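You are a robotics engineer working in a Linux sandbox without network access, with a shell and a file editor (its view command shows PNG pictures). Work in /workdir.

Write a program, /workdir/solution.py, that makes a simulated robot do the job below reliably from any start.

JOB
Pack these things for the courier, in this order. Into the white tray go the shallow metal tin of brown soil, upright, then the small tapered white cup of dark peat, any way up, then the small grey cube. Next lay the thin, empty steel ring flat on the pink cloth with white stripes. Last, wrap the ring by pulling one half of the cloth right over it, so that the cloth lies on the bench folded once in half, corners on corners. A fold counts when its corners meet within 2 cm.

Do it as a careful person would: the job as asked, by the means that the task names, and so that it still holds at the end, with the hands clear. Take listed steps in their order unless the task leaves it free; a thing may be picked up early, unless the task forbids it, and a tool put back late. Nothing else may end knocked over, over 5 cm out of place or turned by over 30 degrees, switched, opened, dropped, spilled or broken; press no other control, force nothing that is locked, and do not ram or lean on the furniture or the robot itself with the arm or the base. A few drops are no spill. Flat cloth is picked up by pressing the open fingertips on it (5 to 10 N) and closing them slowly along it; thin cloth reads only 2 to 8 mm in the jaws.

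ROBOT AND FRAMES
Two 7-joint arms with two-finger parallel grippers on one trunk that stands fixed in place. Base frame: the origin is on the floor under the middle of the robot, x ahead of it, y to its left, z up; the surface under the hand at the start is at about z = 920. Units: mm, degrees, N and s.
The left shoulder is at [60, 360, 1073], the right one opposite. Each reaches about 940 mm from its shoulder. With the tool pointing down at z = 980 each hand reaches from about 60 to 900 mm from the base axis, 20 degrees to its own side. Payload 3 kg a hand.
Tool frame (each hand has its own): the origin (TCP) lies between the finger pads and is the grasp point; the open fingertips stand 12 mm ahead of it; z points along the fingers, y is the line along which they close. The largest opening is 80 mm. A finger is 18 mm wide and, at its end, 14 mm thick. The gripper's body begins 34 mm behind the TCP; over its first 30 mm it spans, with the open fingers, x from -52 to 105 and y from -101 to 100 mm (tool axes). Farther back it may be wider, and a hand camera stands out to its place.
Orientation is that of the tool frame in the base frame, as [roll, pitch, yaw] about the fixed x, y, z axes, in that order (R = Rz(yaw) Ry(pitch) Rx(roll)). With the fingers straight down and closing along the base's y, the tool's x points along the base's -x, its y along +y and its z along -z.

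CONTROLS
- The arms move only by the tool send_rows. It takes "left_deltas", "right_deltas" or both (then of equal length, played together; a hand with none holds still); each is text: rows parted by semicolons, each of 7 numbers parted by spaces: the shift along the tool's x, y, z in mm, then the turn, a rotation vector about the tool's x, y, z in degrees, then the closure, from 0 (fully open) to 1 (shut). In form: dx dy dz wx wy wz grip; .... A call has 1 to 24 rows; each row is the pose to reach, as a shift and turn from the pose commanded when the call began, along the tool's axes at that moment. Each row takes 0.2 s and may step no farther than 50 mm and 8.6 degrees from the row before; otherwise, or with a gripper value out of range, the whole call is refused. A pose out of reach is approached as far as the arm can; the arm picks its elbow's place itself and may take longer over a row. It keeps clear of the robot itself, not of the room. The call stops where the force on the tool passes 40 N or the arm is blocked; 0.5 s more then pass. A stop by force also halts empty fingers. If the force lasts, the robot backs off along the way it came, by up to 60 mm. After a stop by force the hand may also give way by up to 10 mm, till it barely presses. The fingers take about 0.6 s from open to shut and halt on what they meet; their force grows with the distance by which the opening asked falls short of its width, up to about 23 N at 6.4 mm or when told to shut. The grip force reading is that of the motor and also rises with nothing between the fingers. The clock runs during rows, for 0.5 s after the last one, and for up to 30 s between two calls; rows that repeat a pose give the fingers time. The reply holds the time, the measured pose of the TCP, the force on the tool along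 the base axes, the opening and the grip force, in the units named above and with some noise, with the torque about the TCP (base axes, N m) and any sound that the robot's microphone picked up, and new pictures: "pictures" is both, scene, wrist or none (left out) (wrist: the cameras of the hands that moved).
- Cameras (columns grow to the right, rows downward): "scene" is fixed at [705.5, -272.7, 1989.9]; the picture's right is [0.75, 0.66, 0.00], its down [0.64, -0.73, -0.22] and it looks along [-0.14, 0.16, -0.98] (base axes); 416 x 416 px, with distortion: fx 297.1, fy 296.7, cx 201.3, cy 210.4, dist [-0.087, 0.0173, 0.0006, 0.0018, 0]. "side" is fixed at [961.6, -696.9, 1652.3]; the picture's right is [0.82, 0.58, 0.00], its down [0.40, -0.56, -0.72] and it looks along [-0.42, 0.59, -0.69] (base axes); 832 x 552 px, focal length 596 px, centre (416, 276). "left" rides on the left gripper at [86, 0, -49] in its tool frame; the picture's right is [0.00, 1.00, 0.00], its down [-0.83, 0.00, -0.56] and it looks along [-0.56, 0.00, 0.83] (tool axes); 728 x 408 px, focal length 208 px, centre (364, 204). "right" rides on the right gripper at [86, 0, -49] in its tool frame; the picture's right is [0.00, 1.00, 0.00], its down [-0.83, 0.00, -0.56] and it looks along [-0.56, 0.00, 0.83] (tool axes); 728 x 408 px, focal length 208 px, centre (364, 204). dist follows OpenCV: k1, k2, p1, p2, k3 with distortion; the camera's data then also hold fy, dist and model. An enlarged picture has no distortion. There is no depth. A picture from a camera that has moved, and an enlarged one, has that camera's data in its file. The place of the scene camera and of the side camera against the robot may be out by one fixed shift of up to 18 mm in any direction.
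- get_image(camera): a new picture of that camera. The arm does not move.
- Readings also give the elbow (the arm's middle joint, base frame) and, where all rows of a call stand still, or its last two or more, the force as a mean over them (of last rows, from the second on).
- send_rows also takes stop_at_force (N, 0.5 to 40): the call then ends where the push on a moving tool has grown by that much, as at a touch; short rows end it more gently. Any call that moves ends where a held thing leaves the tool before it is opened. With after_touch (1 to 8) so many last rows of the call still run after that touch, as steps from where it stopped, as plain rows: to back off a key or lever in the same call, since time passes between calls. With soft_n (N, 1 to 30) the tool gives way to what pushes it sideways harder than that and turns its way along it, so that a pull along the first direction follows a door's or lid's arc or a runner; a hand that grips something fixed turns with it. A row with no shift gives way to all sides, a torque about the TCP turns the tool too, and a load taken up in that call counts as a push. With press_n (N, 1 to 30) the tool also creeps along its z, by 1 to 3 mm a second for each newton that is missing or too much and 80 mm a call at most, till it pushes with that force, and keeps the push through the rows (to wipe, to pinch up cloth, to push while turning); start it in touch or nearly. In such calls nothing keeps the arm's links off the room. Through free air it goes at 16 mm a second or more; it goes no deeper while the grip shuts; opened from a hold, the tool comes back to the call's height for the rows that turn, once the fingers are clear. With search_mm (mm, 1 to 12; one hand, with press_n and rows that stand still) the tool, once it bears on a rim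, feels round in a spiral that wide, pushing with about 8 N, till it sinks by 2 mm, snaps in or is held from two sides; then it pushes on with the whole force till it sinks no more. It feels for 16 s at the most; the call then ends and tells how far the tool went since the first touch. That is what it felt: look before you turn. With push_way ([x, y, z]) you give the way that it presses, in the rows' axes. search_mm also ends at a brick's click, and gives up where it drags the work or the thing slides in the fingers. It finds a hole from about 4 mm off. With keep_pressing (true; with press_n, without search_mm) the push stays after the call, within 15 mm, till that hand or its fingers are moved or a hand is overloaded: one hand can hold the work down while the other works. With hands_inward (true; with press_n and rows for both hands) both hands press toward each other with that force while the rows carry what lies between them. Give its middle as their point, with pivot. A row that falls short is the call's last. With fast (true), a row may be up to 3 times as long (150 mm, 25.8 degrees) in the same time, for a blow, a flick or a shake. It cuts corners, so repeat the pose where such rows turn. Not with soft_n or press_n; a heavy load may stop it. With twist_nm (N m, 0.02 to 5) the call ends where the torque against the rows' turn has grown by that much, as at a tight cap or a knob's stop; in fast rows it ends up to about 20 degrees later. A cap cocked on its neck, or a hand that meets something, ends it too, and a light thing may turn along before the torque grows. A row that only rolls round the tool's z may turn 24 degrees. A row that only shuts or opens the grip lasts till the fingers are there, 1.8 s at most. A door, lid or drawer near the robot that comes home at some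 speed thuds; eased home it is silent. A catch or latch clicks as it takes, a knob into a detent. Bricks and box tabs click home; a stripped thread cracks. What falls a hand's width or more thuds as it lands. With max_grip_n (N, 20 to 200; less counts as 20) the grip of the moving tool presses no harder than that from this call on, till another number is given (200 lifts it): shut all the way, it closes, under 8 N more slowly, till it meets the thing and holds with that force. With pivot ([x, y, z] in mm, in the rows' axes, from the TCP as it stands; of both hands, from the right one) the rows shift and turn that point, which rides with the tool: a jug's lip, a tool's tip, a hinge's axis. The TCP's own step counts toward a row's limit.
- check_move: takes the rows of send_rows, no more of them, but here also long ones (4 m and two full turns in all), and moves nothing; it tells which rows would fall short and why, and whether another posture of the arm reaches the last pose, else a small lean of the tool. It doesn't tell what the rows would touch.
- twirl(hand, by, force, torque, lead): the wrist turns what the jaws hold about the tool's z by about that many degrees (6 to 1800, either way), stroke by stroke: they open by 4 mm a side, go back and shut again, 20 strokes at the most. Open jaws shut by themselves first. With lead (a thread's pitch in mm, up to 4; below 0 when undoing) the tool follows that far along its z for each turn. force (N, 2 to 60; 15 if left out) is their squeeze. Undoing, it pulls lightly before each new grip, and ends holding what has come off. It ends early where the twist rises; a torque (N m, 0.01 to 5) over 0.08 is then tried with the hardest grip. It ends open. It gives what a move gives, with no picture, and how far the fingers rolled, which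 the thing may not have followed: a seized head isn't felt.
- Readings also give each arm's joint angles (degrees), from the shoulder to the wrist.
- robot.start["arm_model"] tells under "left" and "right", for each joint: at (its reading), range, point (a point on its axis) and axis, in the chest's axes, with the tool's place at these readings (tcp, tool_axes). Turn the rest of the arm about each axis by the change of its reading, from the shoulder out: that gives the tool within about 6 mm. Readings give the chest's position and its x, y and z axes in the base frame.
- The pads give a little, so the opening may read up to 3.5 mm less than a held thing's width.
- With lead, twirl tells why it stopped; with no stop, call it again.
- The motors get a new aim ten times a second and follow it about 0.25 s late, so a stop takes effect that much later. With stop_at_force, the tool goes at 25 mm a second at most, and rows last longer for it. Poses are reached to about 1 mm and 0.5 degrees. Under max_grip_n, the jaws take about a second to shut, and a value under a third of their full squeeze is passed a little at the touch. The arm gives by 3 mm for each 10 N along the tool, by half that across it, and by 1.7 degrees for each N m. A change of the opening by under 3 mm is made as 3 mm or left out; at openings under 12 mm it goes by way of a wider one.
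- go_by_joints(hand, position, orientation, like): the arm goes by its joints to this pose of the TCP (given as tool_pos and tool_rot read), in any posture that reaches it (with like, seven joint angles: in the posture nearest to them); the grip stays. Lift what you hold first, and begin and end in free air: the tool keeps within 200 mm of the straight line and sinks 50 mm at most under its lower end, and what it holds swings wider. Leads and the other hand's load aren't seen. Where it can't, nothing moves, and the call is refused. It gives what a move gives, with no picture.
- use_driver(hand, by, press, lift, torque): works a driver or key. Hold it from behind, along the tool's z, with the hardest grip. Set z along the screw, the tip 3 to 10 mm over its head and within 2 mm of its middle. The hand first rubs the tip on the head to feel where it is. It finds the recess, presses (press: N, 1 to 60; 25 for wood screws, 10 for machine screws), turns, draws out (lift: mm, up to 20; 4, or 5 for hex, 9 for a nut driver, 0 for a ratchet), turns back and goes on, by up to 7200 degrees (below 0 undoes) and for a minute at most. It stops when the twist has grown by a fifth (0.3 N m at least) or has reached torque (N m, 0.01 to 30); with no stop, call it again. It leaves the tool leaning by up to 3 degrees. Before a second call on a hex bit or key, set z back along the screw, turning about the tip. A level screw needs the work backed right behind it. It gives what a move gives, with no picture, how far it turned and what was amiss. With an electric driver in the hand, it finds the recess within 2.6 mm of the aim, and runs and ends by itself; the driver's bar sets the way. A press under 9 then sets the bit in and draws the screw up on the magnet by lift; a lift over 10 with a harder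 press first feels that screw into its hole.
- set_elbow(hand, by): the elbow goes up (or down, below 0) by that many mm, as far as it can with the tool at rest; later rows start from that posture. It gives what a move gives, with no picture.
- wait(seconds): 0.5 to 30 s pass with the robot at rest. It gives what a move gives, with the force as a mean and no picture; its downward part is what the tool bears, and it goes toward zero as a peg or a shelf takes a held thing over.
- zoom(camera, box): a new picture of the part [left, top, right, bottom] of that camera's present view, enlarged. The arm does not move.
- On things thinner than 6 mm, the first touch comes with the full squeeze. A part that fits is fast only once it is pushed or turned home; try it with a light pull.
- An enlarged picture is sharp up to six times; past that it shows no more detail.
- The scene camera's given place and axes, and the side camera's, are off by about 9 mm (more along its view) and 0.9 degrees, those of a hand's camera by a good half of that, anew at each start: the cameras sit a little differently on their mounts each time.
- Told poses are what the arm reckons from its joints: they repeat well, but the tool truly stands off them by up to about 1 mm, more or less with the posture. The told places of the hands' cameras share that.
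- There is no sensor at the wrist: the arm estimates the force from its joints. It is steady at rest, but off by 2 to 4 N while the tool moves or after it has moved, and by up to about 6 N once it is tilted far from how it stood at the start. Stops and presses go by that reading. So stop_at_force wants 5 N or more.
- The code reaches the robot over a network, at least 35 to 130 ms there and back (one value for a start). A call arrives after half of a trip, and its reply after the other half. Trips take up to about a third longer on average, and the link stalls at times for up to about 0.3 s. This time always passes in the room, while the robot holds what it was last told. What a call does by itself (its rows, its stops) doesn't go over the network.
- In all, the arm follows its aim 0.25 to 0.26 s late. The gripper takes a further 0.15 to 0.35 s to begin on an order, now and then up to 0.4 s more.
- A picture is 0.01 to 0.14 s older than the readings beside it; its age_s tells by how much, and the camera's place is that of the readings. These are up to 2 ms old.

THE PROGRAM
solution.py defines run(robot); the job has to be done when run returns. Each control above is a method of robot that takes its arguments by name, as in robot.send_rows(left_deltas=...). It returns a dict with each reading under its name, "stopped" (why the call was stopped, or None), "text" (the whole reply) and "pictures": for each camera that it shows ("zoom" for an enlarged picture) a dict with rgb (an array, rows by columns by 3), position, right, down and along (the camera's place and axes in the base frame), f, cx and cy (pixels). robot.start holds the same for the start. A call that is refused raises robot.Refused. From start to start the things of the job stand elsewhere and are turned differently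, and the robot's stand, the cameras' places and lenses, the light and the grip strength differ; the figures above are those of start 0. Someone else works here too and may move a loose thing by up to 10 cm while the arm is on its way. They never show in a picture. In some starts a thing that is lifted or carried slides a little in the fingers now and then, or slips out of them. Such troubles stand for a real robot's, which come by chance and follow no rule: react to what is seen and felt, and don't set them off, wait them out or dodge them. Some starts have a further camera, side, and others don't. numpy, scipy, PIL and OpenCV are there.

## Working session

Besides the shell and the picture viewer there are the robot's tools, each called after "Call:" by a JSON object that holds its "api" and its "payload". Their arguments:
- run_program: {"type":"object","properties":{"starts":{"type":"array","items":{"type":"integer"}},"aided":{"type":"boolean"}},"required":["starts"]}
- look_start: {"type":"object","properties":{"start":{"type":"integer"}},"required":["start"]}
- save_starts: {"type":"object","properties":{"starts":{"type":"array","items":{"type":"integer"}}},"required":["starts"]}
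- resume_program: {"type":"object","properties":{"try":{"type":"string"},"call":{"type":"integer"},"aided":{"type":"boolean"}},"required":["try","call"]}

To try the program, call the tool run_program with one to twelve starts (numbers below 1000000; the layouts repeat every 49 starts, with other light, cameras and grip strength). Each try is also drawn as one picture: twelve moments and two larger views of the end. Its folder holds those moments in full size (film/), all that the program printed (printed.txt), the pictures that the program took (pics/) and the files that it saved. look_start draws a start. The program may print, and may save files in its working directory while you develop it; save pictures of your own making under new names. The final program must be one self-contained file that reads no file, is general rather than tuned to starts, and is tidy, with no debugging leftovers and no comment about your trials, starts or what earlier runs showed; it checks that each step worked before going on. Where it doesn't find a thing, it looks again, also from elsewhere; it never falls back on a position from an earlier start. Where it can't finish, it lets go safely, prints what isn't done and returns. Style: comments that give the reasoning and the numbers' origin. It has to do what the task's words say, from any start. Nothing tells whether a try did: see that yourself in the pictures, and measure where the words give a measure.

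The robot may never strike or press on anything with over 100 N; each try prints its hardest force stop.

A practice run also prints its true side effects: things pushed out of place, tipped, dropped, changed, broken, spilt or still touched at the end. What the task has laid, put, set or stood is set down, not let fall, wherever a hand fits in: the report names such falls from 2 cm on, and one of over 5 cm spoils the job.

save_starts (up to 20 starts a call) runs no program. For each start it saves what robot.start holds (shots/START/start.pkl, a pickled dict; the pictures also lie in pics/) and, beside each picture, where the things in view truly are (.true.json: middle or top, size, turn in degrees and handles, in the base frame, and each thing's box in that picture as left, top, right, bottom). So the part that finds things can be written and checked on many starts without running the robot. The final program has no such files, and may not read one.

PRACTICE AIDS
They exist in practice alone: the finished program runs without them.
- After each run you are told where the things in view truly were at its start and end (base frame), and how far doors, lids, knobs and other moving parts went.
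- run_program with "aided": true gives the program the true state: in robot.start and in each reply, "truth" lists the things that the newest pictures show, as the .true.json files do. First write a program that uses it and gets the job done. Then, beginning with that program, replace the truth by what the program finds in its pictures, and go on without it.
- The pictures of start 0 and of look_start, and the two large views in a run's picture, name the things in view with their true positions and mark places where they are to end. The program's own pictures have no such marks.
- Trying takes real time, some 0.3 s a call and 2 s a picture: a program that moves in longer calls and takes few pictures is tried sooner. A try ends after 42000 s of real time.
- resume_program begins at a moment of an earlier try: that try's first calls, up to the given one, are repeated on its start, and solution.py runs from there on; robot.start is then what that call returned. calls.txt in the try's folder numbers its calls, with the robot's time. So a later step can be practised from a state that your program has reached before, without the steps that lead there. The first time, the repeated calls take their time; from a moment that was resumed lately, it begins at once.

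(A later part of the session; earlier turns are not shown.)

Call:
{"api": "run_program", "payload": {"starts": [2,52,5,13,19,6], "aided": true}}

```text
start 2: the program ran to its end; ended at 169 s after 130 calls; force stops 0; side effects: none; picture: runs/023_start2/film.png
truly, at the start (base frame, mm): wet soil tin middle [383.0, 345.0, 934.0], turned -64.0 degrees; sample tray middle [600.0, 225.0, 935.0], turned 91.0 degrees; peat crucible middle [445.0, 141.0, 940.0], turned -140.0 degrees; test mortar cube middle [394.0, 232.0, 945.0], turned 12.0 degrees; specimen ring middle [849.0, -76.0, 930.0], turned -35.0 degrees; dish cloth middle [561.0, -71.0, 921.0], its own corners [[405.0, 87.0, 921.0], [403.0, -215.0, 921.0], [707.0, -224.0, 921.0], [709.0, 79.0, 921.0]], 100% lying open; island right side top [650.0, 0.0, 920.0], turned -90.0 degrees; rubber bung middle [777.0, 290.0, 934.0], turned -90.0 degrees; rubber stamp middle [980.0, -70.0, 959.0], turned 0.0 degrees
truly, at the end (base frame, mm): wet soil tin middle [563.0, 221.0, 938.0], turned -109.0 degrees; sample tray middle [600.0, 225.0, 935.0], turned 91.0 degrees; peat crucible middle [530.0, 68.0, 939.0], turned -24.0 degrees; test mortar cube middle [628.0, 242.0, 949.0], turned 12.0 degrees; specimen ring middle [524.0, -67.0, 931.0], turned -33.0 degrees; dish cloth middle [491.0, -70.0, 926.0], its own corners [[419.0, 88.0, 921.0], [416.0, -215.0, 921.0], [411.0, -213.0, 930.0], [434.0, 84.0, 925.0]], 49% lying open; island right side top [650.0, 0.0, 920.0], turned -90.0 degrees; rubber bung middle [777.0, 290.0, 934.0], turned -90.0 degrees
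truly, parts that move: core cabinet right drawer slides from 0 (shut) to 360 (open) mm: 0 at the start, 0 to 0 on the way, 0 at the end; core cabinet left drawer slides from 0 (shut) to 360 (open) mm: 0 at the start, 0 to 0 on the way, 0 at the end
ok Done: finding the things.
 Done: the tin into the tray.
 Trying again: injected drop.
 Done: the cup into the tray.
 Done: the cube into the tray.
 Done: the ring onto the cloth.
 Done: the fold over the ring.

start 52: the program ran to its end; ended at 169 s after 130 calls; force stops 0; side effects: none; picture: runs/023_start52/film.png
truly, at the start (base frame, mm): wet soil tin middle [355.0, 73.0, 934.0], turned 78.0 degrees; sample tray middle [579.0, 181.0, 935.0], turned -177.0 degrees; peat crucible middle [333.0, 209.0, 940.0], turned 0.0 degrees; test mortar cube middle [488.0, 39.0, 945.0], turned -164.0 degrees; specimen ring middle [711.0, -220.0, 930.0], turned -102.0 degrees; dish cloth middle [511.0, -171.0, 921.0], its own corners [[355.0, -12.0, 921.0], [353.0, -315.0, 921.0], [657.0, -323.0, 921.0], [659.0, -21.0, 921.0]], 100% lying open; island right side top [600.0, -100.0, 920.0], turned -90.0 degrees; rubber bung middle [740.0, 190.0, 934.0], turned -90.0 degrees
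truly, at the end (base frame, mm): wet soil tin middle [567.0, 146.0, 938.0], turned 48.0 degrees; sample tray middle [579.0, 181.0, 935.0], turned -177.0 degrees; peat crucible middle [571.0, 199.0, 942.0], turned 87.0 degrees; test mortar cube middle [635.0, 198.0, 949.0], turned -89.0 degrees; specimen ring middle [541.0, -167.0, 931.0], turned -103.0 degrees; dish cloth middle [572.0, -172.0, 925.0], its own corners [[652.0, -25.0, 923.0], [644.0, -313.0, 924.0], [645.0, -322.0, 921.0], [645.0, -19.0, 921.0]], 51% lying open; island right side top [600.0, -100.0, 920.0], turned -90.0 degrees; rubber bung middle [740.0, 190.0, 934.0], turned -90.0 degrees; red clay sample bag middle [870.0, 130.0, 929.0]; rubber stamp middle [930.0, -170.0, 959.0], turned 0.0 degrees
truly, parts that move: core cabinet left drawer slides from 0 (shut) to 360 (open) mm: 0 at the start, 0 to 0 on the way, 0 at the end; core cabinet right drawer slides from 0 (shut) to 360 (open) mm: 0 at the start, 0 to 0 on the way, 0 at the end
ok Done: finding the things.
 Done: the tin into the tray.
 Trying again: injected drop.
 Done: the cup into the tray.
 Done: the cube into the tray.
 Done: the ring onto the cloth.
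 Done: the fold over the ring.

start 5: the program ran to its end; ended at 257 s after 201 calls; force stops 0; side effects: none; picture: runs/023_start5/film.png
truly, at the start (base frame, mm): wet soil tin middle [435.0, 191.0, 934.0], turned 81.0 degrees; sample tray middle [605.0, 225.0, 935.0], turned -177.0 degrees; peat crucible middle [359.0, 47.0, 940.0], turned 7.0 degrees; test mortar cube middle [424.0, 267.0, 945.0], turned -11.0 degrees; specimen ring middle [767.0, 125.0, 930.0], turned -51.0 degrees; dish cloth middle [561.0, -121.0, 921.0], its own corners [[405.0, 37.0, 921.0], [403.0, -265.0, 921.0], [707.0, -274.0, 921.0], [709.0, 29.0, 921.0]], 100% lying open; island right side top [650.0, -50.0, 920.0], turned -90.0 degrees; rubber bung middle [783.0, 240.0, 934.0], turned -90.0 degrees
truly, at the end (base frame, mm): wet soil tin middle [593.0, 191.0, 938.0], turned 97.0 degrees; sample tray middle [605.0, 225.0, 935.0], turned -177.0 degrees; peat crucible middle [579.0, 264.0, 942.0], turned -74.0 degrees; test mortar cube middle [648.0, 242.0, 949.0], turned -85.0 degrees; specimen ring middle [524.0, -118.0, 931.0], turned -51.0 degrees; dish cloth middle [492.0, -119.0, 925.0], its own corners [[418.0, 38.0, 921.0], [416.0, -265.0, 921.0], [411.0, -260.0, 927.0], [425.0, 32.0, 925.0]], 50% lying open; island right side top [650.0, -50.0, 920.0], turned -90.0 degrees; rubber bung middle [783.0, 240.0, 934.0], turned -90.0 degrees
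truly, parts that move: core cabinet left drawer slides from 0 (shut) to 360 (open) mm: 0 at the start, 0 to 0 on the way, 0 at the end; core cabinet right drawer slides from 0 (shut) to 360 (open) mm: 0 at the start, 0 to 0 on the way, 0 at the end
sol:233: RuntimeWarning: overflow encountered in multiply
ok Done: finding the things.
 Done: the tin into the tray.
 Trying again: injected drop.
 Trying again: the jaws read 50 mm, which is not the cup.
 Trying again: the jaws read 51 mm, which is not the cup.
 Done: the cup into the tray.
 Done: the cube into the tray.
 Done: the ring onto the cloth.
 Done: the fold over the ring.

start 13: the program ran to its end; ended at 66 s after 50 calls; force stops 0; side effects: none; picture: runs/023_start13/film.png
truly, at the start (base frame, mm): wet soil tin middle [325.0, 236.0, 934.0], turned 63.0 degrees; sample tray middle [546.0, 180.0, 935.0], turned -90.0 degrees; peat crucible middle [307.0, 128.0, 940.0], turned 90.0 degrees; test mortar cube middle [391.0, 126.0, 945.0], turned -41.0 degrees; specimen ring middle [810.0, -116.0, 930.0], turned -84.0 degrees; dish cloth middle [511.0, -121.0, 921.0], its own corners [[355.0, 37.0, 921.0], [353.0, -265.0, 921.0], [657.0, -274.0, 921.0], [659.0, 29.0, 921.0]], 100% lying open; island right side top [600.0, -50.0, 920.0], turned -90.0 degrees; rubber bung middle [706.0, 240.0, 934.0], turned -90.0 degrees; red clay sample bag middle [870.0, 180.0, 929.0]
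truly, at the end (base frame, mm): wet soil tin middle [325.0, 236.0, 934.0], turned 63.0 degrees; sample tray middle [546.0, 180.0, 935.0], turned -90.0 degrees; peat crucible middle [307.0, 128.0, 940.0], turned 90.0 degrees; test mortar cube middle [391.0, 126.0, 945.0], turned -41.0 degrees; specimen ring middle [473.0, -117.0, 931.0], turned -81.0 degrees; dish cloth middle [440.0, -122.0, 924.0], its own corners [[365.0, 33.0, 921.0], [368.0, -270.0, 921.0], [364.0, -264.0, 930.0], [371.0, 28.0, 924.0]], 50% lying open; island right side top [600.0, -50.0, 920.0], turned -90.0 degrees; rubber bung middle [706.0, 240.0, 934.0], turned -90.0 degrees
truly, parts that move: core cabinet left drawer slides from 0 (shut) to 360 (open) mm: 0 at the start, 0 to 0 on the way, 0 at the end; core cabinet right drawer slides from 0 (shut) to 360 (open) mm: 0 at the start, 0 to 0 on the way, 0 at the end
ok Done: finding the things.
 Done: the tin into the tray.
 Done: the cup into the tray.
 Done: the cube into the tray.
 Done: the ring onto the cloth.
 Done: the fold over the ring.

start 19: the program ran to its end; ended at 136 s after 90 calls; force stops 0; side effects: none; picture: runs/023_start19/film.png
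truly, at the start (base frame, mm): wet soil tin middle [387.0, 118.0, 934.0], turned 15.0 degrees; sample tray middle [636.0, 105.0, 935.0], turned -168.0 degrees; peat crucible middle [471.0, 96.0, 940.0], turned 59.0 degrees; test mortar cube middle [488.0, 240.0, 945.0], turned -90.0 degrees; specimen ring middle [850.0, -138.0, 930.0], turned 71.0 degrees; dish cloth middle [561.0, -171.0, 921.0], its own corners [[405.0, -13.0, 921.0], [403.0, -315.0, 921.0], [707.0, -324.0, 921.0], [709.0, -21.0, 921.0]], 100% lying open; island right side top [650.0, -100.0, 920.0], turned -90.0 degrees; rubber bung middle [790.0, 190.0, 934.0], turned -90.0 degrees
truly, at the end (base frame, mm): wet soil tin middle [387.0, 118.0, 934.0], turned 15.0 degrees; sample tray middle [636.0, 105.0, 935.0], turned -168.0 degrees; peat crucible middle [471.0, 96.0, 940.0], turned 59.0 degrees; test mortar cube middle [488.0, 240.0, 945.0], turned -90.0 degrees; specimen ring middle [486.0, -175.0, 931.0], turned 74.0 degrees; dish cloth middle [473.0, -161.0, 933.0], its own corners [[440.0, -51.0, 921.0], [518.0, -301.0, 921.0], [450.0, -261.0, 946.0], [410.0, -1.0, 921.0]], 31% lying open; island right side top [650.0, -100.0, 920.0], turned -90.0 degrees; rubber bung middle [790.0, 190.0, 934.0], turned -90.0 degrees
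truly, parts that move: core cabinet left drawer slides from 0 (shut) to 360 (open) mm: 0 at the start, 0 to 0 on the way, 0 at the end; core cabinet right drawer slides from 0 (shut) to 360 (open) mm: 0 at the start, 0 to 0 on the way, 0 at the end
ok Done: finding the things.
 Done: the tin into the tray.
 Done: the cup into the tray.
 Done: the cube into the tray.
 Done: the ring onto the cloth.
 Trying again: a hand lost the cloth.
 Not done: the fold over the ring. Reason: the cloth's corners on the left miss each other by 32 mm.

start 6: the program ran to its end; ended at 135 s after 110 calls; force stops 0; side effects: none; picture: runs/023_start6/film.png
truly, at the start (base frame, mm): wet soil tin middle [341.0, 278.0, 934.0], turned 123.0 degrees; sample tray middle [575.0, 180.0, 935.0], turned -90.0 degrees; peat crucible middle [321.0, 138.0, 940.0], turned 116.0 degrees; test mortar cube middle [431.0, 116.0, 945.0], turned -66.0 degrees; specimen ring middle [814.0, -5.0, 930.0], turned 180.0 degrees; dish cloth middle [511.0, -121.0, 921.0], its own corners [[355.0, 38.0, 921.0], [353.0, -265.0, 921.0], [657.0, -273.0, 921.0], [659.0, 29.0, 921.0]], 100% lying open; island right side top [600.0, -50.0, 920.0], turned -90.0 degrees; rubber bung middle [735.0, 240.0, 934.0], turned -90.0 degrees; rubber stamp middle [930.0, -120.0, 959.0], turned 0.0 degrees
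truly, at the end (base frame, mm): wet soil tin middle [341.0, 278.0, 934.0], turned 123.0 degrees; sample tray middle [575.0, 180.0, 935.0], turned -90.0 degrees; peat crucible middle [321.0, 138.0, 940.0], turned 116.0 degrees; test mortar cube middle [431.0, 116.0, 945.0], turned -66.0 degrees; specimen ring middle [413.0, -98.0, 931.0], turned -175.0 degrees; dish cloth middle [394.0, -128.0, 932.0], its own corners [[412.0, 50.0, 930.0], [364.0, -189.0, 921.0], [310.0, -304.0, 919.0], [339.0, -21.0, 922.0]], 39% lying open; island right side top [600.0, -50.0, 920.0], turned -90.0 degrees; rubber bung middle [735.0, 240.0, 934.0], turned -90.0 degrees
truly, parts that move: core cabinet left drawer slides from 0 (shut) to 360 (open) mm: 0 at the start, 0 to 0 on the way, 0 at the end; core cabinet right drawer slides from 0 (shut) to 360 (open) mm: 0 at the start, 0 to 0 on the way, 0 at the end
ok Done: finding the things.
 Done: the tin into the tray.
 Done: the cup into the tray.
 Done: the cube into the tray.
 Done: the ring onto the cloth.
 Trying again: a hand lost the cloth.
 Not done: the fold over the ring. Reason: the fold is not to be seen on the left.
```

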